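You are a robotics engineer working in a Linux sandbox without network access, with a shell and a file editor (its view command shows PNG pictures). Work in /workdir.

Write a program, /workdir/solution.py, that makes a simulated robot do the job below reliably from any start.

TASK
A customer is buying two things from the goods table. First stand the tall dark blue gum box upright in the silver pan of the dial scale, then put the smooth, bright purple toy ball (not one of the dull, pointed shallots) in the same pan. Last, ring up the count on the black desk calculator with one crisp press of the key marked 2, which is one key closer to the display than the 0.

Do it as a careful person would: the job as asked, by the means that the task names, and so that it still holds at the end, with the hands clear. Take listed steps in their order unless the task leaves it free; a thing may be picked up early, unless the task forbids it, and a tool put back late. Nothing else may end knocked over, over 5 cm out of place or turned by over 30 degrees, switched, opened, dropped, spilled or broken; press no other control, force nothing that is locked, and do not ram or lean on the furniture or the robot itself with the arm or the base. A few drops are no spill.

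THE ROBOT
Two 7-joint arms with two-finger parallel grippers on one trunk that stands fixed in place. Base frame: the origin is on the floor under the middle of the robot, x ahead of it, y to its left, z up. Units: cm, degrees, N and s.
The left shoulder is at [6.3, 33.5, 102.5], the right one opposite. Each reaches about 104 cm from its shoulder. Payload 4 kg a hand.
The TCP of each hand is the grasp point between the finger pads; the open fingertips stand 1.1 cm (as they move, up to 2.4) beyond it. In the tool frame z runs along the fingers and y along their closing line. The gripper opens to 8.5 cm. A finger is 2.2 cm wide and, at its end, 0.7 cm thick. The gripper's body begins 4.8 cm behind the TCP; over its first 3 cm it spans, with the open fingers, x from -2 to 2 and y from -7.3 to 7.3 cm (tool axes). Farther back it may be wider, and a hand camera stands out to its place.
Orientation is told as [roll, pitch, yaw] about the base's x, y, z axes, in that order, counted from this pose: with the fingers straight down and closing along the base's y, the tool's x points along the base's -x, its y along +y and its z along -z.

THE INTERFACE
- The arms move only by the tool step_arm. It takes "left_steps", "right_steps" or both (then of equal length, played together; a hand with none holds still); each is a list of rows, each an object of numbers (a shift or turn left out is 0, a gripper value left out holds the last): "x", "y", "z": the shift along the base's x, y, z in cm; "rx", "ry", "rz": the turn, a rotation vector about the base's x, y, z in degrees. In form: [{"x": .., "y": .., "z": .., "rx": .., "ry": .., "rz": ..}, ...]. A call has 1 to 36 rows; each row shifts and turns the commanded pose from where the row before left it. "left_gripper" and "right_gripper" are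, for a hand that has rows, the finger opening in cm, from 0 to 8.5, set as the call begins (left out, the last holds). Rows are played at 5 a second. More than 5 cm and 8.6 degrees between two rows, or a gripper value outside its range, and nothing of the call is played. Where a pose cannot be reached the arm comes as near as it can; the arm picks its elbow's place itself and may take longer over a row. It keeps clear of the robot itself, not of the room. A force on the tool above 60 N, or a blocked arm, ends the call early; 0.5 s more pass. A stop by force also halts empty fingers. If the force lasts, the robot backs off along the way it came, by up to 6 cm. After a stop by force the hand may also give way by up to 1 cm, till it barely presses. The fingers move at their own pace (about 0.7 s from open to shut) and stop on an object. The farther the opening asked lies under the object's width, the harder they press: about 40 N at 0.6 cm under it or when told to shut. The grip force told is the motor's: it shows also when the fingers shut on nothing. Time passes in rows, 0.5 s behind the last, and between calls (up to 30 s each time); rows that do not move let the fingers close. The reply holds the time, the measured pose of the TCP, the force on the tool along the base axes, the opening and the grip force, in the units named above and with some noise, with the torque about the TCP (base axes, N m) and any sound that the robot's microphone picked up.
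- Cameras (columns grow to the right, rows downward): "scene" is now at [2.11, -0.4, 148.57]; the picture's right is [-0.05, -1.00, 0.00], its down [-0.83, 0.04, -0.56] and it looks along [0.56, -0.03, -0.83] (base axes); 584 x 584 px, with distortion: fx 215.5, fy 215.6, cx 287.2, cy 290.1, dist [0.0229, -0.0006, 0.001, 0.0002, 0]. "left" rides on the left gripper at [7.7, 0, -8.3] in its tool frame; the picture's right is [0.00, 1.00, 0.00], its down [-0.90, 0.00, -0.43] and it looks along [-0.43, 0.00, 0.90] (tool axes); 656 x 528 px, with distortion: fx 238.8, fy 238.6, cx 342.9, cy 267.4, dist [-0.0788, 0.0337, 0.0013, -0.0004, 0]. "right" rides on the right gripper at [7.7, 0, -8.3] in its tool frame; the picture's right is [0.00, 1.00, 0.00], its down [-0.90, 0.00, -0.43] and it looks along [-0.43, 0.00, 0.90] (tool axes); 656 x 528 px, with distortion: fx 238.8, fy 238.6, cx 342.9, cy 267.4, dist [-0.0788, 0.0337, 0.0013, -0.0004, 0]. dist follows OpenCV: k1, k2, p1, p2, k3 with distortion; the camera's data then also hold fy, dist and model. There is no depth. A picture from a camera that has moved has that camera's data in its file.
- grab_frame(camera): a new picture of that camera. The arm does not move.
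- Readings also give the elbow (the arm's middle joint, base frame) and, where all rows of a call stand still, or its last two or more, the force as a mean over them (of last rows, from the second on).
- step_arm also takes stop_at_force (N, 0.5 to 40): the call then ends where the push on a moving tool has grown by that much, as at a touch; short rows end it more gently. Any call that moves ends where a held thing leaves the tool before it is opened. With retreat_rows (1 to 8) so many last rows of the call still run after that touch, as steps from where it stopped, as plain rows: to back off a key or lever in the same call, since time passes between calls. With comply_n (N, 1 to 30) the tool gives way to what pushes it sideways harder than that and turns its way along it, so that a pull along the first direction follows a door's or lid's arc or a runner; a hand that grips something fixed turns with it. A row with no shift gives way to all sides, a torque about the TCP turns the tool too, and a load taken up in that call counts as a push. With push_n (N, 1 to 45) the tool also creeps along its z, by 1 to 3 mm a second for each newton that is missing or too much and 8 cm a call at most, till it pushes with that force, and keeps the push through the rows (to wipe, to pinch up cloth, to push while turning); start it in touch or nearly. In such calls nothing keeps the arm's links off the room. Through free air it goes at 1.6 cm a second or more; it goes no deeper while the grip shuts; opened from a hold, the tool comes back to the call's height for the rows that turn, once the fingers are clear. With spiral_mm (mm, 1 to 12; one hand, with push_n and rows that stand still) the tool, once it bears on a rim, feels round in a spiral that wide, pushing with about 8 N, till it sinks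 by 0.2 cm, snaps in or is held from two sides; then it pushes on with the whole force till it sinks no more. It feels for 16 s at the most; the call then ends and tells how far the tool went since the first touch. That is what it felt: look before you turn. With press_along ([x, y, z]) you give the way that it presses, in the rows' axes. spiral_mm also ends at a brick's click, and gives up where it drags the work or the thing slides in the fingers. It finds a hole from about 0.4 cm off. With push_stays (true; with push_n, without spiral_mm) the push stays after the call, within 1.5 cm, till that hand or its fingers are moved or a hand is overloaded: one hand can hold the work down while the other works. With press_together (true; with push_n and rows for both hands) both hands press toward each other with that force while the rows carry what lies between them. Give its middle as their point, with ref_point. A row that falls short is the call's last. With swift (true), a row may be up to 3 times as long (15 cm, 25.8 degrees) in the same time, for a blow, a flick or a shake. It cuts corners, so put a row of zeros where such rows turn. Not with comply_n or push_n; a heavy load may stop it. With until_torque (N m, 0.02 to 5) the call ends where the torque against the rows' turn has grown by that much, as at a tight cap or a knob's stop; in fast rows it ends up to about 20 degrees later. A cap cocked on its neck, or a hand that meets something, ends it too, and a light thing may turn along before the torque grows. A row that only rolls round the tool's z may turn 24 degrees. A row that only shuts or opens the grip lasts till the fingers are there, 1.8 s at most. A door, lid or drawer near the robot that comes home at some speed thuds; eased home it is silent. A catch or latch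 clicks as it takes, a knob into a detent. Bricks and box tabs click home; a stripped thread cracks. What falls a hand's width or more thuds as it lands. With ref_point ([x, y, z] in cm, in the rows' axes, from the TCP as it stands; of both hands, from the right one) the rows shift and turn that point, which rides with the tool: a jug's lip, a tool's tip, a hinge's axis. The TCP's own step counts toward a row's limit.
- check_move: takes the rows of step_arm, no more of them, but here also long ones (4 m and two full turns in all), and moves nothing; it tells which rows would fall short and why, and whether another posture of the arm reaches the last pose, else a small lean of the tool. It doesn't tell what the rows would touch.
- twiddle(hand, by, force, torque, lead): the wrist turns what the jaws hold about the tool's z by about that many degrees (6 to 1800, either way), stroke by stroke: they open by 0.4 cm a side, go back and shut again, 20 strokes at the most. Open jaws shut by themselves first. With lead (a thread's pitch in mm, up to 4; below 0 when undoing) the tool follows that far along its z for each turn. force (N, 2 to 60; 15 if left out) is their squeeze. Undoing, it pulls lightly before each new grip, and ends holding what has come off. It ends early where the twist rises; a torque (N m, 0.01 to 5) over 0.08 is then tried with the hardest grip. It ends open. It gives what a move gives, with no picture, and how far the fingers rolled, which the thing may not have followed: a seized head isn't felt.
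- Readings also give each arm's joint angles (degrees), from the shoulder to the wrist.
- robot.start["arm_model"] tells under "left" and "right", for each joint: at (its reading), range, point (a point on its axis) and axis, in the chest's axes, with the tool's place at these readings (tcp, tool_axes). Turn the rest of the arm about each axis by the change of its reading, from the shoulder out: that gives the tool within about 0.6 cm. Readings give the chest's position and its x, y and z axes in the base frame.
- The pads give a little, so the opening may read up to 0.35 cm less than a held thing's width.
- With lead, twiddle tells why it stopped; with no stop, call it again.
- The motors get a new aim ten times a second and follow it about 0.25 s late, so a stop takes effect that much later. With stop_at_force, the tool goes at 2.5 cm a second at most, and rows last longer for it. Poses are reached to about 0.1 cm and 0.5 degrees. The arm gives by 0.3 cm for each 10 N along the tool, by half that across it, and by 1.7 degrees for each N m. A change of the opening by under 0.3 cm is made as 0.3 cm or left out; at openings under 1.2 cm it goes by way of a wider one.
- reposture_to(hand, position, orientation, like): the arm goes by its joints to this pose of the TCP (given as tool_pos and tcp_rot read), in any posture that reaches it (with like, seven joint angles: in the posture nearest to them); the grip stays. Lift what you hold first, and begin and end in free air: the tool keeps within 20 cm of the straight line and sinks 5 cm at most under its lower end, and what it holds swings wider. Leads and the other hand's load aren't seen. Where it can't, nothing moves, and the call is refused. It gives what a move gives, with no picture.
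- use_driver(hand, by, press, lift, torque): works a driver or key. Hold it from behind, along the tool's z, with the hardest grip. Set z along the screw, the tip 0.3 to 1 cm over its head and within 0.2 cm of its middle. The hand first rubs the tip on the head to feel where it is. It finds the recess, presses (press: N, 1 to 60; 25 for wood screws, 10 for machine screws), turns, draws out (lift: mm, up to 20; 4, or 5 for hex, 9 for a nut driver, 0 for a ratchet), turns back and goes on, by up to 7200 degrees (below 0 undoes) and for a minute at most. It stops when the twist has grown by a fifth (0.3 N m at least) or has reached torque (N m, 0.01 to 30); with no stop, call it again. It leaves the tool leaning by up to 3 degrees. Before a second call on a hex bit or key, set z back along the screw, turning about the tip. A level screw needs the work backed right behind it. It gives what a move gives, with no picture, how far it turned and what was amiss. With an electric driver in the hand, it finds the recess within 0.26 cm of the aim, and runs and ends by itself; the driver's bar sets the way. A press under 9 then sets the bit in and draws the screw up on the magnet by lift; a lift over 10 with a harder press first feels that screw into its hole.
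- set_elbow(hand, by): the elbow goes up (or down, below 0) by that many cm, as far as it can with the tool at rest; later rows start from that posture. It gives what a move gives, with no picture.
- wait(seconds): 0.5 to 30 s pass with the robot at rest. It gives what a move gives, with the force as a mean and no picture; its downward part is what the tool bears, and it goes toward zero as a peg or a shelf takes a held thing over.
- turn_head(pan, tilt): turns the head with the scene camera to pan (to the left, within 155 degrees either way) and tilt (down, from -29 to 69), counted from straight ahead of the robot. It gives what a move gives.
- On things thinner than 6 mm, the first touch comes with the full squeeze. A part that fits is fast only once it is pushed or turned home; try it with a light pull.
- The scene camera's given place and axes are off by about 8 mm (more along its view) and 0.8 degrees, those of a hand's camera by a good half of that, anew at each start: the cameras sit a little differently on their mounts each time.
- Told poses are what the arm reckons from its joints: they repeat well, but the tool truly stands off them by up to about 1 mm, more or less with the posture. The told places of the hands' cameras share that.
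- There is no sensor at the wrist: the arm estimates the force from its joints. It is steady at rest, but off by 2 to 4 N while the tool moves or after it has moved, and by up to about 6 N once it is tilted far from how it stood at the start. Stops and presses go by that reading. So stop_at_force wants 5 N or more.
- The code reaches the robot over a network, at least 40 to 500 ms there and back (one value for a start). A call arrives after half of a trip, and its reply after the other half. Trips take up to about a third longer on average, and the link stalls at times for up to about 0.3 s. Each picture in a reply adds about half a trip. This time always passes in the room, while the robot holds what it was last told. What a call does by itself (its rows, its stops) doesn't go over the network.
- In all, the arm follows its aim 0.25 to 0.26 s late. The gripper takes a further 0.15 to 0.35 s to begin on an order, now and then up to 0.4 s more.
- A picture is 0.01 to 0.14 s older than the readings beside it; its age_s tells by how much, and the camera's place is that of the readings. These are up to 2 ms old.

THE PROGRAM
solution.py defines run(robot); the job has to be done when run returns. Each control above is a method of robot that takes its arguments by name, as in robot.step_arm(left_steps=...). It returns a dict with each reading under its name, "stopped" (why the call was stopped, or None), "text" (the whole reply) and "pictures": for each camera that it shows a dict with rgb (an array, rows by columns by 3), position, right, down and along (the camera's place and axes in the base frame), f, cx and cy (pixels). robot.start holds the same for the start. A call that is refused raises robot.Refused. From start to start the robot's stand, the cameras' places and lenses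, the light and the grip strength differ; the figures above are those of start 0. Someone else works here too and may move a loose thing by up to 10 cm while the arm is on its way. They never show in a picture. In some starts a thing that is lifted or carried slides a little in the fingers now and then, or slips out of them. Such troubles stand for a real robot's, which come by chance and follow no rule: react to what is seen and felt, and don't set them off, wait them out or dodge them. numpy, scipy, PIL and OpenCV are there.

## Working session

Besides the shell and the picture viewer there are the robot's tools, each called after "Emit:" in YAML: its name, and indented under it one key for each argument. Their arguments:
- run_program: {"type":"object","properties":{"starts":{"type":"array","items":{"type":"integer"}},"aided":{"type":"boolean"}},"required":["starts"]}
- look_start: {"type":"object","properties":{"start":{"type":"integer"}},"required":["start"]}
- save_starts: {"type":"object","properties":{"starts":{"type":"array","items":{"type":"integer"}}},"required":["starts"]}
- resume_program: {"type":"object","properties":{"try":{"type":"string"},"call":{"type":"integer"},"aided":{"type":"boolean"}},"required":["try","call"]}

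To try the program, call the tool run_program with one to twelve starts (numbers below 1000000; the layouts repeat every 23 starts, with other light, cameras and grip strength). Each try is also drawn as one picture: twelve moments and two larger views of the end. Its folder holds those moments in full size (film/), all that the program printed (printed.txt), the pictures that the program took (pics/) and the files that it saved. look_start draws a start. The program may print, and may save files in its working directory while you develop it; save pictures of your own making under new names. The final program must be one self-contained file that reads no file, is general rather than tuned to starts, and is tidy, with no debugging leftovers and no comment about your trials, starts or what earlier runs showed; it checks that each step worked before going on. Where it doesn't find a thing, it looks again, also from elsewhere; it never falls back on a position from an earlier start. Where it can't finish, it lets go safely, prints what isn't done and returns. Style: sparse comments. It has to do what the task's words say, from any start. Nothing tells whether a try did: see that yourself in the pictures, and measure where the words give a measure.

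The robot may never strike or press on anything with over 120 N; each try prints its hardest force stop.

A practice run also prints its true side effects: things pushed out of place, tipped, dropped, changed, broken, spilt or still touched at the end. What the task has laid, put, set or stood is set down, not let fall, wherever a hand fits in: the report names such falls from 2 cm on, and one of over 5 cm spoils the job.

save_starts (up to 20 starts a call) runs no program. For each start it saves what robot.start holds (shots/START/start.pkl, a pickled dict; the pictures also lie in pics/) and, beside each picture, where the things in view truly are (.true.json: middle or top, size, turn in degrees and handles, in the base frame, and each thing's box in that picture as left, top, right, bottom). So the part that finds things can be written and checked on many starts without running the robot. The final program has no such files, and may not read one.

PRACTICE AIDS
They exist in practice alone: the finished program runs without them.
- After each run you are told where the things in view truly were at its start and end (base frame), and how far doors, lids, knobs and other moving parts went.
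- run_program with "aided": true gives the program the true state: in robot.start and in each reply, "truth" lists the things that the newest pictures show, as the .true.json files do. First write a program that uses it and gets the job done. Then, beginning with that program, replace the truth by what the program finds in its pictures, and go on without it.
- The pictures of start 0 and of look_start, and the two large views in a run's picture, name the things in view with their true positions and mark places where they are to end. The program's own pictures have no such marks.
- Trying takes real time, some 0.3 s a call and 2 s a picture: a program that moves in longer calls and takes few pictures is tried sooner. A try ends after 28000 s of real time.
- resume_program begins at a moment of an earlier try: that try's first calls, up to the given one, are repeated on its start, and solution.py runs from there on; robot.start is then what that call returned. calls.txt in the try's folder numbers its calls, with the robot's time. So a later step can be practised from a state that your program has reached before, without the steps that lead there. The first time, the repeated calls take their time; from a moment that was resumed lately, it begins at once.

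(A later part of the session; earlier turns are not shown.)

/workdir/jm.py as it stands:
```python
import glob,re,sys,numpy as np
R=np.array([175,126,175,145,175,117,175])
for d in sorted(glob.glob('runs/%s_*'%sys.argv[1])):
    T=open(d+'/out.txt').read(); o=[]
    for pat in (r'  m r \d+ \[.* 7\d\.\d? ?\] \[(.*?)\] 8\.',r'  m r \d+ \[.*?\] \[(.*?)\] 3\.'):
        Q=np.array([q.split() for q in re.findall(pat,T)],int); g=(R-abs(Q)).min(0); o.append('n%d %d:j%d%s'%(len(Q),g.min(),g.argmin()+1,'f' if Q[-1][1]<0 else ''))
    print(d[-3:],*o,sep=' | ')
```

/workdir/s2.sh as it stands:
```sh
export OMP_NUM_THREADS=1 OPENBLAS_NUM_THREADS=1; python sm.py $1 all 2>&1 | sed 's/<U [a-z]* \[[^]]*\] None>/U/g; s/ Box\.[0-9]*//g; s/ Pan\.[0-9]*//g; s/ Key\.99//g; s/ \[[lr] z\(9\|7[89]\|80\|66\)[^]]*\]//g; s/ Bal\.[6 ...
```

Emit:
run_program:
  starts: [321,322,329,355,360,351]

```text
start 321: the program ran to its end; ended at 214 s after 125 calls; force stops 0; side effects: none; picture: runs/038_start321/film.png
truly, at the start (base frame, cm): mint gum box middle [80.4, -3.0, 69.7], turned -132.0 degrees; scale pan middle [71.3, -20.9, 89.7], turned -134.0 degrees; toy ball middle [55.6, -16.6, 63.2], turned -136.0 degrees; calculator two key middle [83.2, 17.8, 63.4], slid to -0.0 (shut 0.0, open 0.2)
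truly, at the end (base frame, cm): mint gum box middle [71.5, -20.2, 95.6], turned -131.0 degrees; scale pan middle [71.3, -20.9, 89.6], turned -134.0 degrees; toy ball middle [67.9, -24.1, 89.0], turned -143.0 degrees; calculator two key middle [83.2, 17.8, 63.4], slid to -0.0 (shut 0.0, open 0.2); price card middle [71.2, -20.8, 87.3], its own corners [[71.1, -15.5, 87.3], [66.5, -23.3, 87.3], [71.3, -26.1, 87.3], [75.9, -18.4, 87.3]], 100% lying open
truly, parts that move: calculator two key slides from 0 (shut) to 2 (open) mm: -0 at the start, -0 to -0 on the way, -0 at the end; scale needle turns from -60 (shut) to 420 (open) degrees: -0.1 at the start, -0.1 to 17.4 on the way, 11.1 at the end; calculator clear key slides from 0 (shut) to 2 (open) mm: -0 at the start, -0 to -0 on the way, -0 at the end; calculator zero key slides from 0 (shut) to 2 (open) mm: -0 at the start, -0 to -0 on the way, -0 at the end; calculator one key slides from 0 (shut) to 2 (open) mm: -0 at the start, -0 to -0 on the way, -0 at the end; calculator plus key slides from 0 (shut) to 2 (open) mm: -0 at the start, -0 to -0 on the way, -0 at the end; calculator equals key slides from 0 (shut) to 2 (open) mm: -0 at the start, -0 to -0 on the way, -0 at the end; scale platform slides from -2 (shut) to 16 (open) mm: -0 at the start, -0 to -0 on the way, -0 at the end

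start 322: the program ran to its end; ended at 234 s after 125 calls; force stops 0; side effects: none; picture: runs/038_start322/film.png
truly, at the start (base frame, cm): mint gum box middle [82.4, -4.3, 69.7], turned -130.0 degrees; scale pan middle [73.8, -22.4, 89.7], turned -132.0 degrees; toy ball middle [58.0, -18.5, 63.2], turned -134.0 degrees; calculator two key middle [84.6, 16.6, 63.4], slid to -0.0 (shut 0.0, open 0.2)
truly, at the end (base frame, cm): mint gum box middle [74.3, -21.9, 95.6], turned -129.0 degrees; scale pan middle [73.8, -22.4, 89.6], turned -132.0 degrees; toy ball middle [69.9, -27.3, 89.0], turned -152.0 degrees; calculator two key middle [84.6, 16.5, 63.4], slid to -0.0 (shut 0.0, open 0.2); price card middle [73.7, -22.3, 87.3], its own corners [[73.4, -17.0, 87.3], [69.2, -25.0, 87.3], [74.1, -27.6, 87.3], [78.3, -19.7, 87.3]], 100% lying open
truly, parts that move: calculator two key slides from 0 (shut) to 2 (open) mm: -0 at the start, -0 to -0 on the way, -0 at the end; scale needle turns from -60 (shut) to 420 (open) degrees: -0.1 at the start, -0.1 to 16.9 on the way, 11 at the end; calculator clear key slides from 0 (shut) to 2 (open) mm: -0 at the start, -0 to -0 on the way, -0 at the end; calculator zero key slides from 0 (shut) to 2 (open) mm: -0 at the start, -0 to -0 on the way, -0 at the end; calculator plus key slides from 0 (shut) to 2 (open) mm: -0 at the start, -0 to -0 on the way, -0 at the end; calculator equals key slides from 0 (shut) to 2 (open) mm: -0 at the start, -0 to -0 on the way, -0 at the end; scale platform slides from -2 (shut) to 16 (open) mm: -0 at the start, -0 to -0 on the way, -0 at the end; zero screw turns from -90 (shut) to 90 (open) degrees: -0 at the start, -0 to -0 on the way, -0 at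 the end

start 329: the program ran to its end; ended at 226 s after 124 calls; force stops 0; side effects: none; picture: runs/038_start329/film.png
truly, at the start (base frame, cm): mint gum box middle [77.8, -8.0, 69.7], turned -135.0 degrees; scale pan middle [67.6, -25.3, 89.7], turned -137.0 degrees; toy ball middle [52.3, -20.0, 63.2], turned -139.0 degrees; calculator two key middle [82.0, 12.6, 63.4], slid to -0.0 (shut 0.0, open 0.2)
truly, at the end (base frame, cm): mint gum box middle [68.0, -24.8, 95.6], turned -139.0 degrees; scale pan middle [67.6, -25.3, 89.6], turned -137.0 degrees; toy ball middle [64.0, -29.5, 89.0], turned -118.0 degrees; calculator two key middle [82.0, 12.6, 63.4], slid to -0.0 (shut 0.0, open 0.2); price card middle [67.4, -25.2, 87.3], its own corners [[67.8, -19.9, 87.3], [62.5, -27.2, 87.3], [67.0, -30.5, 87.3], [72.3, -23.2, 87.3]], 100% lying open; zero screw middle [73.9, -32.0, 78.4], turned to -0.0 degrees (shut -90.0, open 90.0)
truly, parts that move: calculator two key slides from 0 (shut) to 2 (open) mm: -0 at the start, -0 to -0 on the way, -0 at the end; scale needle turns from -60 (shut) to 420 (open) degrees: -0.1 at the start, -0.1 to 17.2 on the way, 11 at the end; calculator clear key slides from 0 (shut) to 2 (open) mm: -0 at the start, -0 to -0 on the way, -0 at the end; calculator one key slides from 0 (shut) to 2 (open) mm: -0 at the start, -0 to -0 on the way, -0 at the end; calculator zero key slides from 0 (shut) to 2 (open) mm: -0 at the start, -0 to -0 on the way, -0 at the end; calculator four key slides from 0 (shut) to 2 (open) mm: -0 at the start, -0 to -0 on the way, -0 at the end; calculator equals key slides from 0 (shut) to 2 (open) mm: -0 at the start, -0 to -0 on the way, -0 at the end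; calculator plus key slides from 0 (shut) to 2 (open) mm: -0 at the start, -0 to -0 on the way, -0 at the end

start 355: the program ran to its end; ended at 268 s after 125 calls; force stops 0; side effects: none; picture: runs/038_start355/film.png
truly, at the start (base frame, cm): mint gum box middle [77.2, -8.9, 69.7], turned -136.0 degrees; scale pan middle [66.9, -26.1, 89.7], turned -138.0 degrees; toy ball middle [51.6, -20.7, 63.2], turned -140.0 degrees; calculator two key middle [81.5, 11.6, 63.4], slid to -0.0 (shut 0.0, open 0.2); price card middle [66.9, -26.1, 87.4], its own corners [[67.1, -20.8, 87.3], [62.1, -28.3, 87.3], [66.7, -31.4, 87.3], [71.7, -23.9, 87.3]], 100% lying open
truly, at the end (base frame, cm): mint gum box middle [67.4, -25.6, 95.6], turned -137.0 degrees; scale pan middle [66.9, -26.1, 89.6], turned -138.0 degrees; toy ball middle [63.2, -28.8, 89.0], turned -152.0 degrees; calculator two key middle [81.5, 11.6, 63.4], slid to -0.0 (shut 0.0, open 0.2); price card middle [66.9, -26.2, 87.3], its own corners [[67.1, -20.9, 87.3], [62.1, -28.4, 87.3], [66.7, -31.5, 87.3], [71.7, -24.0, 87.3]], 100% lying open; zero screw middle [73.1, -33.0, 78.4], turned to 0.0 degrees (shut -90.0, open 90.0)
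truly, parts that move: calculator two key slides from 0 (shut) to 2 (open) mm: -0 at the start, -0 to -0 on the way, -0 at the end; scale needle turns from -60 (shut) to 420 (open) degrees: -0.1 at the start, -0.1 to 17.8 on the way, 11 at the end; calculator clear key slides from 0 (shut) to 2 (open) mm: -0 at the start, -0 to -0 on the way, -0 at the end; calculator one key slides from 0 (shut) to 2 (open) mm: -0 at the start, -0 to -0 on the way, -0 at the end; calculator zero key slides from 0 (shut) to 2 (open) mm: -0 at the start, -0 to -0 on the way, -0 at the end; calculator four key slides from 0 (shut) to 2 (open) mm: -0 at the start, -0 to -0 on the way, -0 at the end; calculator equals key slides from 0 (shut) to 2 (open) mm: -0 at the start, -0 to -0 on the way, -0 at the end; calculator five key slides from 0 (shut) to 2 (open) mm: -0 at the start, -0 to -0 on the way, -0 at the end

start 360: the program ran to its end; ended at 319 s after 176 calls; force stops 0; side effects: none; picture: runs/038_start360/film.png
truly, at the start (base frame, cm): mint gum box middle [76.5, 6.5, 69.7], turned -124.0 degrees; scale pan middle [69.9, -12.4, 89.7], turned -126.0 degrees; toy ball middle [53.8, -10.3, 63.2], turned -128.0 degrees; calculator two key middle [76.6, 27.5, 63.4], slid to -0.0 (shut 0.0, open 0.2); price card middle [69.9, -12.4, 87.4], its own corners [[69.0, -7.2, 87.3], [65.6, -15.6, 87.3], [70.8, -17.7, 87.3], [74.2, -9.3, 87.3]], 100% lying open
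truly, at the end (base frame, cm): mint gum box middle [70.3, -12.0, 95.6], turned -125.0 degrees; scale pan middle [69.9, -12.4, 89.6], turned -126.0 degrees; toy ball middle [66.0, -17.3, 89.0], turned -152.0 degrees; calculator two key middle [76.6, 27.5, 63.4], slid to -0.0 (shut 0.0, open 0.2)
truly, parts that move: calculator two key slides from 0 (shut) to 2 (open) mm: -0 at the start, -0 to -0 on the way, -0 at the end; scale needle turns from -60 (shut) to 420 (open) degrees: -0.1 at the start, -0.1 to 18.1 on the way, 11 at the end; ribbed bucket handle turns from 0 (shut) to 120 (open) degrees: -0 at the start, -0 to -0 on the way, -0 at the end; calculator plus key slides from 0 (shut) to 2 (open) mm: -0 at the start, -0 to -0 on the way, -0 at the end; calculator equals key slides from 0 (shut) to 2 (open) mm: -0 at the start, -0 to -0 on the way, -0 at the end; scale platform slides from -2 (shut) to 16 (open) mm: -0 at the start, -0 to -0 on the way, -0 at the end; calculator zero key slides from 0 (shut) to 2 (open) mm: -0 at the start, -0 to -0 on the way, -0 at the end; calculator minus key slides from 0 (shut) to 2 (open) mm: -0 at the start, -0 to -0 on the way, -0 at the end

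start 351: the program ran to its end; ended at 235 s after 125 calls; force stops 0; side effects: none; picture: runs/038_start351/film.png
truly, at the start (base frame, cm): mint gum box middle [83.7, 3.9, 69.7], turned -125.0 degrees; scale pan middle [76.6, -14.9, 89.7], turned -127.0 degrees; toy ball middle [60.6, -12.3, 63.2], turned -129.0 degrees; calculator two key middle [84.2, 24.8, 63.4], slid to -0.0 (shut 0.0, open 0.2)
truly, at the end (base frame, cm): mint gum box middle [77.3, -14.5, 95.6], turned -124.0 degrees; scale pan middle [76.6, -14.9, 89.6], turned -127.0 degrees; toy ball middle [73.3, -19.8, 89.0], turned -142.0 degrees; calculator two key middle [84.2, 24.8, 63.4], slid to -0.0 (shut 0.0, open 0.2)
truly, parts that move: calculator two key slides from 0 (shut) to 2 (open) mm: -0 at the start, -0 to -0 on the way, -0 at the end; scale needle turns from -60 (shut) to 420 (open) degrees: -0.1 at the start, -0.1 to 18.1 on the way, 11 at the end; calculator clear key slides from 0 (shut) to 2 (open) mm: -0 at the start, -0 to -0 on the way, -0 at the end; calculator plus key slides from 0 (shut) to 2 (open) mm: -0 at the start, -0 to -0 on the way, -0 at the end; scale platform slides from -2 (shut) to 16 (open) mm: -0 at the start, -0 to -0 on the way, -0 at the end; calculator equals key slides from 0 (shut) to 2 (open) mm: -0 at the start, -0 to -0 on the way, -0 at the end; calculator zero key slides from 0 (shut) to 2 (open) mm: -0 at the start, -0 to -0 on the way, -0 at the end; zero screw turns from -90 (shut) to 90 (open) degrees: -0 at the start, -0 to -0 on the way, -0 at the end
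```

```bash
cd /workdir && sh s2.sh 038; python jm.py 038
```

```text
start321 LOC A:Key.84 A:Box.93 A:Bal.67 U U [l z72.6 a-41 t56 g0.46] stop U [r z64.6 a51 t32 g-0.15] stop Bal.30 U D0 click D2
start322 LOC A:Key.71 A:Box.87 A:Bal.67 U U [l z72.7 a-40 t56 g0.69] stop U [r z64.5 a56 t32 g-0.05] stop Bal.46 U D0 click D2
start329 LOC A:Key.65 A:Box.90 A:Bal.63 U U [l z72.6 a-46 t62 g0.71] stop U [r z64.4 a41 t36 g-0.17] stop Bal.30 D0 click D2
start351 LOC A:Key.66 A:Box.87 A:Bal.66 U [l z72.8 a-33 t56 g0.41] stop <S the right arm did not reach its pose> U [r z64.4 a61 t32 g-0.21] stop Bal.48 U D0 click D2
start355 LOC A:Key.96 A:Box.00 A:Bal.65 U [l z72.2 a-47 t62 g0.60] stop <S the right arm did not reach its pose> U [r z64.4 a52 t20 g-0.11] stop Bal.32 U D0 click D2
start360 LOC A:Key.58 A:Box.90 A:Bal.67 [l z72.7 a-31 t56 g0.14] stop <S the gum box slides in the fingers> U LOC U U [l z72.2 a-34 t62 g0.96] stop <S the right arm did not reach its pose> U [r z64.5 a66 t36 g-0.11] stop Bal.36 D0 click D2
321 | n5 17:j4 | n7 26:j4
322 | n5 18:j4 | n7 33:j4Traceback (most recent call last):
  File "/workdir/jm.py", line 6, in <module>
    Q=np.array([q.split() for q in re.findall(pat,T)],int); g=(R-abs(Q)).min(0); o.append('n%d %d:j%d%s'%(len(Q),g.min(),g.argmin()+1,'f' if Q[-1][1]<0 else ''))
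                                                               ~^~~~~~~
ValueError: operands could not be broadcast together with shapes (7,) (0,) 
```

```bash
cd /workdir && cat mk.sh && sh mk.sh final && wc solution.py && sed -n 1,420p solution.py
```

```text
cd /workdir; cat src/p0.py src/p1.py src/p2.py src/p3.py src/p4.py > clean.py
if [ "$1" = final ]; then cp clean.py solution.py; else cat clean.py src/dev.py > solution.py; fi
python -c "import solution" && wc -l clean.py
1247 clean.py
 1247  6746 59658 solution.py
"""Stand the gum box in the scale pan, lay the toy ball beside it, then press 2 on the calculator.

The hand cameras calibrate themselves on a survey of the table, which also gives a stereo map of
all that is in the way. Things are located by fitting their outlines to the pictures.
Units: cm, degrees and N, in the base frame.
"""
from contextlib import suppress
from copy import copy
from dataclasses import dataclass
from functools import cached_property
from itertools import combinations, cycle, islice, product
from typing import NamedTuple

import cv2
import numpy as np
from scipy.optimize import least_squares
from scipy.spatial import cKDTree
from scipy.spatial.transform import Rotation

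BOX_HALF = np.array([4.25, 2.4, 8.25])
BALL_RADIUS = 1.7
KEY_PITCH = np.array([2.83, 2.89])
KEY_HALF = 1.22
KEY_HEIGHT = 2.0
KEY_CROWN = 0.25  # a key's top above its outline
KEY_DEPTHS = (0.62, 0.78, 0.95, 1.2)  # the key's travel and the give of the arm, for each attempt
DISPLAY_MIDDLE = np.array([1.41, 9.5, 0.0])  # from key 2; y runs toward the display
WORK_HEIGHTS = np.arange(45.0, 108.0, 0.5)

HANDS = ("left", "right")
SHOULDERS = {"left": np.array([6.3, 33.5, 102.5]), "right": np.array([6.3, -33.5, 102.5])}
WRIST_LENGTH = 31.0
FOLDED_SPAN, EASY_SPANS = 26.0, (32.0, 69.0)  # from shoulder to wrist
CAMERA_PLACE = np.array([7.7, 0.0, -8.3])
ELBOW_OUT = [-75, 40, -60, 95, -30, 60, 100]  # joint angles that leave the wrist the most play
WIDE_OPEN = 8.5
SQUEEZE = 0.38  # cm under a thing's width: it holds, and doesn't crush a carton

# Tool poses as x, y, z, azimuth, tilt and roll. The half rolls bring the cameras on top.
HALF_ROLLS = {"left": (38, 30, 112, 0, 5, -90), "right": (44, -28, 112, 0, 5, 90)}
RESTS = {"left": (56, 28, 110, 0, 15), "right": (48, -48, 109, 0, 15)}
VIEWPOINTS = {
    "right": [(46, -36, 106, 15, 22), (42, -27, 110, 5, 10), (42, -16, 106, 10, 20), (56, -6, 108, 20, 30),
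              (69, -15, 110, 10, 28), (60, -24, 108, 5, 22), (51, -29, 110, 5, 12)],
    "left": [(39, 10, 112, -15, 10), (46, 4, 108, -25, 22), (62, -4, 108, -30, 32), (72, 14, 106, -15, 30),
             (58, 28, 108, -5, 25)],
}
SURVEY_SHIFTS = [(0, 0, 0), (-2, -5, 1), (1, 4, 2)]
RETRIES = 4

UP = np.array([0.0, 0.0, 1.0])
TOOL_DOWN = np.diag([-1.0, 1.0, -1.0])


class Unfinished(Exception):
    """The job cannot go on."""


class Setback(Unfinished):
    """This attempt has failed, but another may succeed."""


# ---------------------------------------------------------------- geometry

class Pose(NamedTuple):
    """A place and its axes (as columns), or a batch of them."""
    place: np.ndarray
    axes: np.ndarray

    def points(self, local):
        return self.place[..., None, :] + local @ np.swapaxes(self.axes, -1, -2)

    def local(self, points):
        return (points - self.place[..., None, :]) @ self.axes

    def shifted(self, by):
        return Pose(self.place + by, self.axes)

    def backed(self, by):
        return self.shifted(-by * self.axes[..., 2])

    def then(self, other):
        return Pose(self.place + other.place @ self.axes.T, self.axes @ other.axes)

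    def inverse(self):
        return Pose(-self.place @ self.axes, self.axes.T)


def unit(vectors):
    return vectors / np.linalg.norm(vectors, axis=-1, keepdims=True)


def turn(rotation_vector):
    return Rotation.from_rotvec(rotation_vector, degrees=True).as_matrix()


def heading(azimuth):
    angle = np.radians(azimuth)
    return np.stack([np.cos(angle), np.sin(angle), np.zeros_like(angle)], -1)


def azimuth_of(vector):
    return np.degrees(np.arctan2(vector[1], vector[0]))


def leaning(azimuth, tilt, roll=180):
    """Tool axes with the fingers `tilt` off straight down toward `azimuth`; the camera is on top."""
    return turn(azimuth * UP) @ turn([0, -tilt, 0]) @ TOOL_DOWN @ turn(roll * UP)


def tool_pose(x, y, z, *angles):
    return Pose(np.array([x, y, z], float), leaning(*angles))


def batch(poses):
    return Pose(*map(np.array, zip(*poses)))


def difference(start, goal):
    """The shift and the rotation vector that lead from one pose to the other."""
    return goal.place - start.place, Rotation.from_matrix(goal.axes @ start.axes.T).as_rotvec(degrees=True)


def apart(one, two):
    return np.linalg.norm(one.place - two.place)


def angle_between(one, two):
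    return np.linalg.norm(difference(one, two)[1])


def alike(one, two, distance, angle):
    return apart(one, two) < distance and angle_between(one, two) < angle


def nudged(pose, change):
    """The pose after shifts and turns (six numbers, or rows of them) in its own axes."""
    return pose.then(Pose(change[..., :3], turn(change[..., 3:])))


def fingertip_reach(opening):
    return np.sqrt(5.7 ** 2 - (opening / 2 - 0.6) ** 2) - 3.28


def gripper_spheres(opening):
    """Rows of x, y, z and radius in the tool frame."""
    tip, pad, knee = fingertip_reach(opening), opening / 2, 5.4 + 0.1 * opening
    quarter = [(0.8, pad + 0.33, tip - back, 0.35) for back in (0.33, 0.8, 1.75, 2.2)]
    quarter += [(0, pad + 0.33, tip - 0.33, 0.35), (0.5, pad + 0.62, tip - 1.3, 0.63),
                (0.5, pad + 0.65, tip - 2.6, 0.65), (0.75, pad + 2.2, tip - 4.3, 0.8),
                (1.2, pad + 0.9, tip - 4.2, 0.75), (0.6, (pad + 2.2 + knee) / 2, (tip - 11.5) / 2, 0.85),
                (0.6, knee, -7.2, 0.9), (0.6, 4.2, -7.8, 0.9), (1.3, (pad + 1.9) / 2, (tip - 11.8) / 2, 0.7),
                (1, 1, -6, 1.2), (0, 2, -8.3, 2.2)]
    return np.unique([(i * x, j * y, z, r) for x, y, z, r in quarter for i in (1, -1) for j in (1, -1)], axis=0)


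def hand_spheres(opening):
    """The gripper with its camera and the wrist."""
    half = [(2.4, 0, -11.2, 1.6), (-2.4, 0, -11.2, 1.6), (0, 2.4, -11.2, 1.6), (-4.2, 0.7, -9, 1.25),
            (-4.2, 0.7, -11, 1.25), (8.5, 0, -9.7, 2.0), (5.5, 0, -11.5, 0.9), (7, 1.1, -14.7, 1.6),
            (7, 3.2, -14.7, 1.6), (4.5, 2.7, -14.7, 1.6), (0, 0, -12.5, 4.0), (0, 0, -16, 4.1), (0, 0, -20, 4.2),
            (0, 0, -24, 4.6), (0, 0, -28, 5.0), (0, 0, -32, 5.5)]
    wrist = np.unique([(x, j * y, z, r) for x, y, z, r in half for j in (1, -1)], axis=0)
    return np.vstack([gripper_spheres(opening), wrist])


# ---------------------------------------------------------------- pictures

def ramp(values, low, high):
    return np.clip((values - low) / (high - low), 0, 1)


def colour_field(rgb, name):
    """How well each pixel fits the named colour, from 0 to 1."""
    red, green, blue = cv2.split(rgb)
    total = red + green + blue + 15
    bluish = (blue - red) / total
    if name == "dark blue":
        muted = ramp((red + 2) / (blue + 2), 0.22, 0.42) * ramp(total, 520, 220)
        return muted * ramp(bluish, -0.1, 0.17) * ramp((2 * green - red - blue) / total, 0.1, 0.03)
    if name == "purple":
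        purplish = (np.minimum(red, blue) - green) / (total + 100)
        return ramp(purplish, 0.0, 0.11) * ramp(bluish, -0.05, 0.11) * ramp(bluish, 0.47, 0.32)
    if name == "green":
        return ramp((green - np.maximum(red, blue)) / total, 0.0, 0.07)
    if name == "orange":
        return ramp(-bluish, 0.17, 0.37) * ramp((green - blue) / total, 0.05, 0.14)
    return np.log(total) / np.log(780)


class View:
    """An undistorted picture from a hand camera."""

    def __init__(self, hand, picture, tool, opening, mount_error=(0,) * 6, tint=1.0):
        self.hand, self.tool, self.opening, self.tint = hand, tool, opening, tint
        self.focal = np.array([picture["f"], picture.get("fy", picture["f"])])
        self.centre = np.array([picture["cx"], picture["cy"]])
        lens = np.array([[self.focal[0], 0, self.centre[0]], [0, self.focal[1], self.centre[1]], [0, 0, 1]])
        self.rgb = cv2.undistort(picture["rgb"], lens, np.array(picture.get("dist", np.zeros(5)), float))
        axes = np.column_stack([picture["right"], picture["down"], picture["along"]])
        self.told = Pose(np.array(picture["position"], float), Rotation.from_matrix(axes).as_matrix())
        self.correct(np.array(mount_error, float))

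    def correct(self, mount_error):
        self.pose = nudged(self.told, mount_error)
        self.fields = {}
        self.free = np.zeros(self.rgb.shape[:2], np.uint8)
        self.free[8:-8, 12:-12] = 1
        spheres = gripper_spheres(self.opening)
        centres = self.tool.points(spheres[:, :3])
        radii = self.focal[0] * (spheres[:, 3] + 0.45) / self.pose.local(centres)[:, 2]
        for u, v, radius in zip(*self.project(centres), radii):
            cv2.circle(self.free, (int(u), int(v)), int(radius), 0, -1)
        self.free[int(self.centre[1] + 0.65 * self.focal[1]):] = 0

    def project(self, points):
        x, y, z = np.moveaxis((points - self.pose.place) @ self.pose.axes, -1, 0)
        z = np.maximum(z, 0.01)
        return self.centre[0] + self.focal[0] * x / z, self.centre[1] + self.focal[1] * y / z

    def sights(self, pixels):
        """Directions through pixels, in the camera's axes."""
        flat = (pixels - self.centre) / self.focal
        return np.concatenate([flat, np.ones_like(flat[..., :1])], -1)

    def rays(self, pixels):
        return self.sights(pixels) @ self.pose.axes.T

    def masked(self, image):
        image[self.free == 0] = np.nan
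        return image

    def field(self, name):
        """A colour field, or the smoothed picture for "tone"; NaN where the gripper hides the scene."""
        if name not in self.fields:
            rgb = cv2.GaussianBlur(np.float32(self.rgb / self.tint), (0, 0), 0.9)
            self.fields[name] = self.masked(np.sqrt(rgb) if name == "tone" else np.float32(colour_field(rgb, name)))
        return self.fields[name]

    def sample(self, name, points):
        """The field where points (rows by columns by 3) appear."""
        return read(self.field(name), *self.project(points))

    @cached_property
    def features(self):
        grey = cv2.cvtColor(self.rgb, cv2.COLOR_RGB2GRAY) / 255
        sift = cv2.SIFT_create(1200, contrastThreshold=0.015, enable_precise_upscale=True)
        keys, marks = sift.detectAndCompute(np.uint8(255 * grey ** 0.7), self.free)
        if len(keys) < 2:
            return np.zeros((2, 3)), np.zeros((2, 128))
        return self.sights(np.array([key.pt for key in keys])), np.sqrt(marks / marks.sum(1, keepdims=True))


def read(image, u, v):
    return cv2.remap(image, np.float32(u), np.float32(v), cv2.INTER_LINEAR, borderValue=(np.nan,) * 3)


def tint_of(views):
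    """A camera's colour cast, from the whitest tenth of what it sees."""
    pixels = np.vstack([cv2.blur(view.rgb, (4, 4))[::4, ::4].reshape(-1, 3) for view in views])
    pixels = pixels[pixels.max(1) < 245]
    whites = pixels[pixels.min(1) > np.percentile(pixels.min(1), 90)]
    return np.median(whites / whites.mean(1, keepdims=True), axis=0)


def matched_features(views):
    pairs = []
    for first, second in combinations(views, 2):
        likeness = first.features[1] @ second.features[1].T
        match = likeness.argmax(1)
        rival, best = np.partition(likeness, -2, axis=1)[:, -2:].T
        good = (likeness.argmax(0)[match] == np.arange(len(match))) & (1 - best < 0.6 * (1 - rival))
        if good.sum() >= 8 and apart(first.told, second.told) > 5:
            pairs.append((first, first.features[0][good], second, second.features[0][match[good]]))
    return pairs


def mount_errors(views, pairs, expected, firmness):
    """Each camera's shift and turn on its mount: those that make the rays of matched features meet."""
    def misses(errors):
        poses = {view: nudged(view.told, errors.reshape(2, 6)[HANDS.index(view.hand)]) for view in views}
        pixels = [np.tile(firmness * (errors.reshape(2, 6) - expected), 20).ravel()]
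        for first, a, second, b in pairs:
            one, two = poses[first], poses[second]
            essential = one.axes.T @ np.cross(np.eye(3), one.place - two.place) @ two.axes
            lines = np.hstack([(a @ essential)[:, :2], (b @ essential.T)[:, :2]])
            pixels.append(first.focal[0] * np.sum(a @ essential * b, 1) / np.linalg.norm(lines, axis=1))
        return np.concatenate(pixels)

    errors = expected.ravel()
    for tolerance in (3.0, 1.0, 0.4):
        errors = least_squares(misses, errors, loss="cauchy", f_scale=tolerance).x
    for view in views:
        view.correct(errors.reshape(2, 6)[HANDS.index(view.hand)])
    return errors.reshape(2, 6)


def edge_pixels(view, count=8000):
    tone = view.field("tone")
    across, down = (np.nan_to_num(np.abs(cv2.Sobel(tone, -1, *order)).sum(2)) for order in ((1, 0), (0, 1)))
    strength = np.hypot(across, down) * cv2.erode(view.free, np.ones((9, 9), np.uint8))
    crest = [(strength >= np.roll(strength, 1, axis)) & (strength > np.roll(strength, -1, axis)) for axis in (1, 0)]
    rows, columns = np.nonzero(np.where(across > down, *crest))
    keep = (columns + rows // 2) % 2 == 0
    pixels = np.column_stack([columns, rows])[keep]
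    pixels = pixels[unit(view.rays(pixels))[:, 2] < -0.3]
    return pixels[np.argsort(-strength[pixels[:, 1], pixels[:, 0]])[:count]]


def edge_points(view, others, heights):
    """The view's edges in space: each at the height where its patch agrees best with the other views."""
    def normalised(patches):
        patches = patches.reshape(len(patches), -1)
        level = patches @ averaging
        patches = patches - np.tile(level, 9)
        return patches / np.sqrt(np.einsum("ij,ij->i", patches, patches) + 0.3)[:, None], level

    averaging = np.tile(np.eye(3, dtype=np.float32), (9, 1)) / 9
    pixels = edge_pixels(view)[:, None] + np.array(list(product((-2, 0, 2), repeat=2)))
    patch, level = normalised(view.field("tone")[pixels[..., 1], pixels[..., 0]])
    rays = view.rays(pixels)
    rays /= rays[..., 2:]
    agreement = np.zeros((len(others), len(heights), len(pixels)), np.float32)
    for other, scores in zip(others, agreement):
        origin = np.float32((view.pose.place - other.pose.place) @ other.pose.axes)[:, None, None]
        slope = np.float32(np.moveaxis(rays @ other.pose.axes, -1, 0)).copy()
        (fx, fy), (cx, cy) = np.float32(other.focal), np.float32(other.centre)
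        for k, height in enumerate(heights):
            x, y, z = origin + slope * np.float32(height - view.pose.place[2])
            z = np.maximum(z, 0.01)
            seen, seen_level = normalised(read(other.field("tone"), cx + fx * x / z, cy + fy * y / z))
            scores[k] = np.einsum("ij,ij->i", patch, seen) - 0.05 * np.abs(level - seen_level).sum(1)
    scores = np.sort(np.nan_to_num(agreement, copy=False), axis=0)[-3:].mean(0)
    peak = np.clip(scores.argmax(0), 1, len(heights) - 2)
    below, best, above = (scores[peak + k, np.arange(len(peak))] for k in (-1, 0, 1))
    between = (above - below) / np.maximum(4 * best - 2 * (above + below), 1e-6)
    found = heights[peak] + between * (heights[1] - heights[0])
    rival = np.where(np.abs(heights[:, None] - found) > 2.5, scores, 0).max(0)
    sure = (best > 0.7) & (best > rival + 0.05) & (best >= np.maximum(below, above))
    return (view.pose.place + rays[:, 4] * (found - view.pose.place[2])[:, None])[sure]


class Survey(NamedTuple):
    views: list
    cloud: np.ndarray


def point_cloud(views, heights):
    """Edge points of the scene that at least two views bear out, after discounting those that see through them."""
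    def neighbours(view):
        others = [other for other in views if apart(other.pose, view.pose) > 3]
        return sorted(others, key=lambda other: apart(other.pose, view.pose))[:5]

    clouds = [edge_points(view, neighbours(view), heights) for view in views]
    points, owners = np.vstack(clouds), np.repeat(range(len(views)), [len(cloud) for cloud in clouds])
    witnesses = sum(np.isfinite(cKDTree(cloud).query(points, distance_upper_bound=0.8)[0]) for cloud in clouds)
    points, owners, witnesses = (values[witnesses >= 2] for values in (points, owners, witnesses))
    for k in np.unique(owners):
        sights = points - views[k].pose.place
        depths = np.linalg.norm(sights, axis=1)
        angles, nearest = cKDTree(unit(sights[owners == k])).query(unit(sights))
        witnesses -= (angles < 0.005) & (depths[owners == k][nearest] > depths + 5)
    return points[witnesses >= 2]


# ---------------------------------------------------------------- things

def contrast(view, colour, edges, outward, margin):
    """How much more of the colour lies inside the edge points than outside, within a margin and a pixel or so."""
    reach = outward * (margin + 1.3 * np.linalg.norm(edges - view.pose.place, axis=-1, keepdims=True) / view.focal[0])
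    steps = [view.sample(colour, edges - step) - view.sample(colour, edges + step) for step in (reach, reach / 2)]
    return np.nan_to_num((steps[0] + steps[1]) / 2)


def sharpness(view, edges, outward, margin):
    """How clearly the picture changes across the edge points, from 0 to 1."""
    step = np.linalg.norm(contrast(view, "tone", edges, outward, margin), axis=-1)
    return step / (step + 2)


class Thing:
    """A known shape. `score` tells how well a batch of poses fits one view."""
    name = colour = None
    spot = np.zeros(3)  # a point of that colour, in the thing's own axes
    yaws = (0,)
    spread = (0.7, 0.7, 0.7, 0, 0, 0)
    enough = 0.3  # the rating from which it counts as seen
    opening = 0.0  # of the fingers that approach it

    def __init__(self):
        self.pose = None
        self.random = np.random.default_rng(0)

    def score(self, view, poses, margin):
        raise NotImplementedError

    def rate(self, views, poses, margin):
        return np.sort([self.score(view, poses, margin) for view in views], axis=0)[-4:].mean(0)

    def fit(self, views, guess, spread, rounds=16, count=200):
        """Cross-entropy search around a guess, from coarse to fine. Gives the pose and its rating."""
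        mean, scatter = np.zeros(6), np.diag(np.array(spread, float))
        for margin in np.geomspace(np.clip(0.7 * max(spread[:3]), 0.1, 1.4), 0.02, rounds):
            changes = mean + self.random.standard_normal((count, len(scatter))) @ scatter
            elite = changes[np.argsort(-self.rate(views, nudged(guess, changes), margin))[:count // 8]]
            mean = elite.mean(0)
            scatter = np.vstack([(elite - mean) / np.sqrt(len(elite)), 0.5 * scatter[:len(elite)]])
        return nudged(guess, mean), self.rate(views, nudged(guess, mean[None]), 0.2)[0]

    def candidates(self, views, levels):
        """Places along the rays of the colour's blobs."""
        places = [np.zeros((1, 3))]
        for view in views:
            mask = cv2.morphologyEx(np.uint8(view.field(self.colour) > 0.5), cv2.MORPH_OPEN, np.ones((3, 3), np.uint8))
            _, _, stats, middles = cv2.connectedComponentsWithStats(mask)
            for ray in view.rays(middles[1 + np.argsort(-stats[1:, cv2.CC_STAT_AREA])[:12]]):
                if ray[2] < -0.2:
                    places.append(view.pose.place + np.outer(WORK_HEIGHTS - view.pose.place[2], ray / ray[2]))
        return thinned(np.vstack(places), 0.8)
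```

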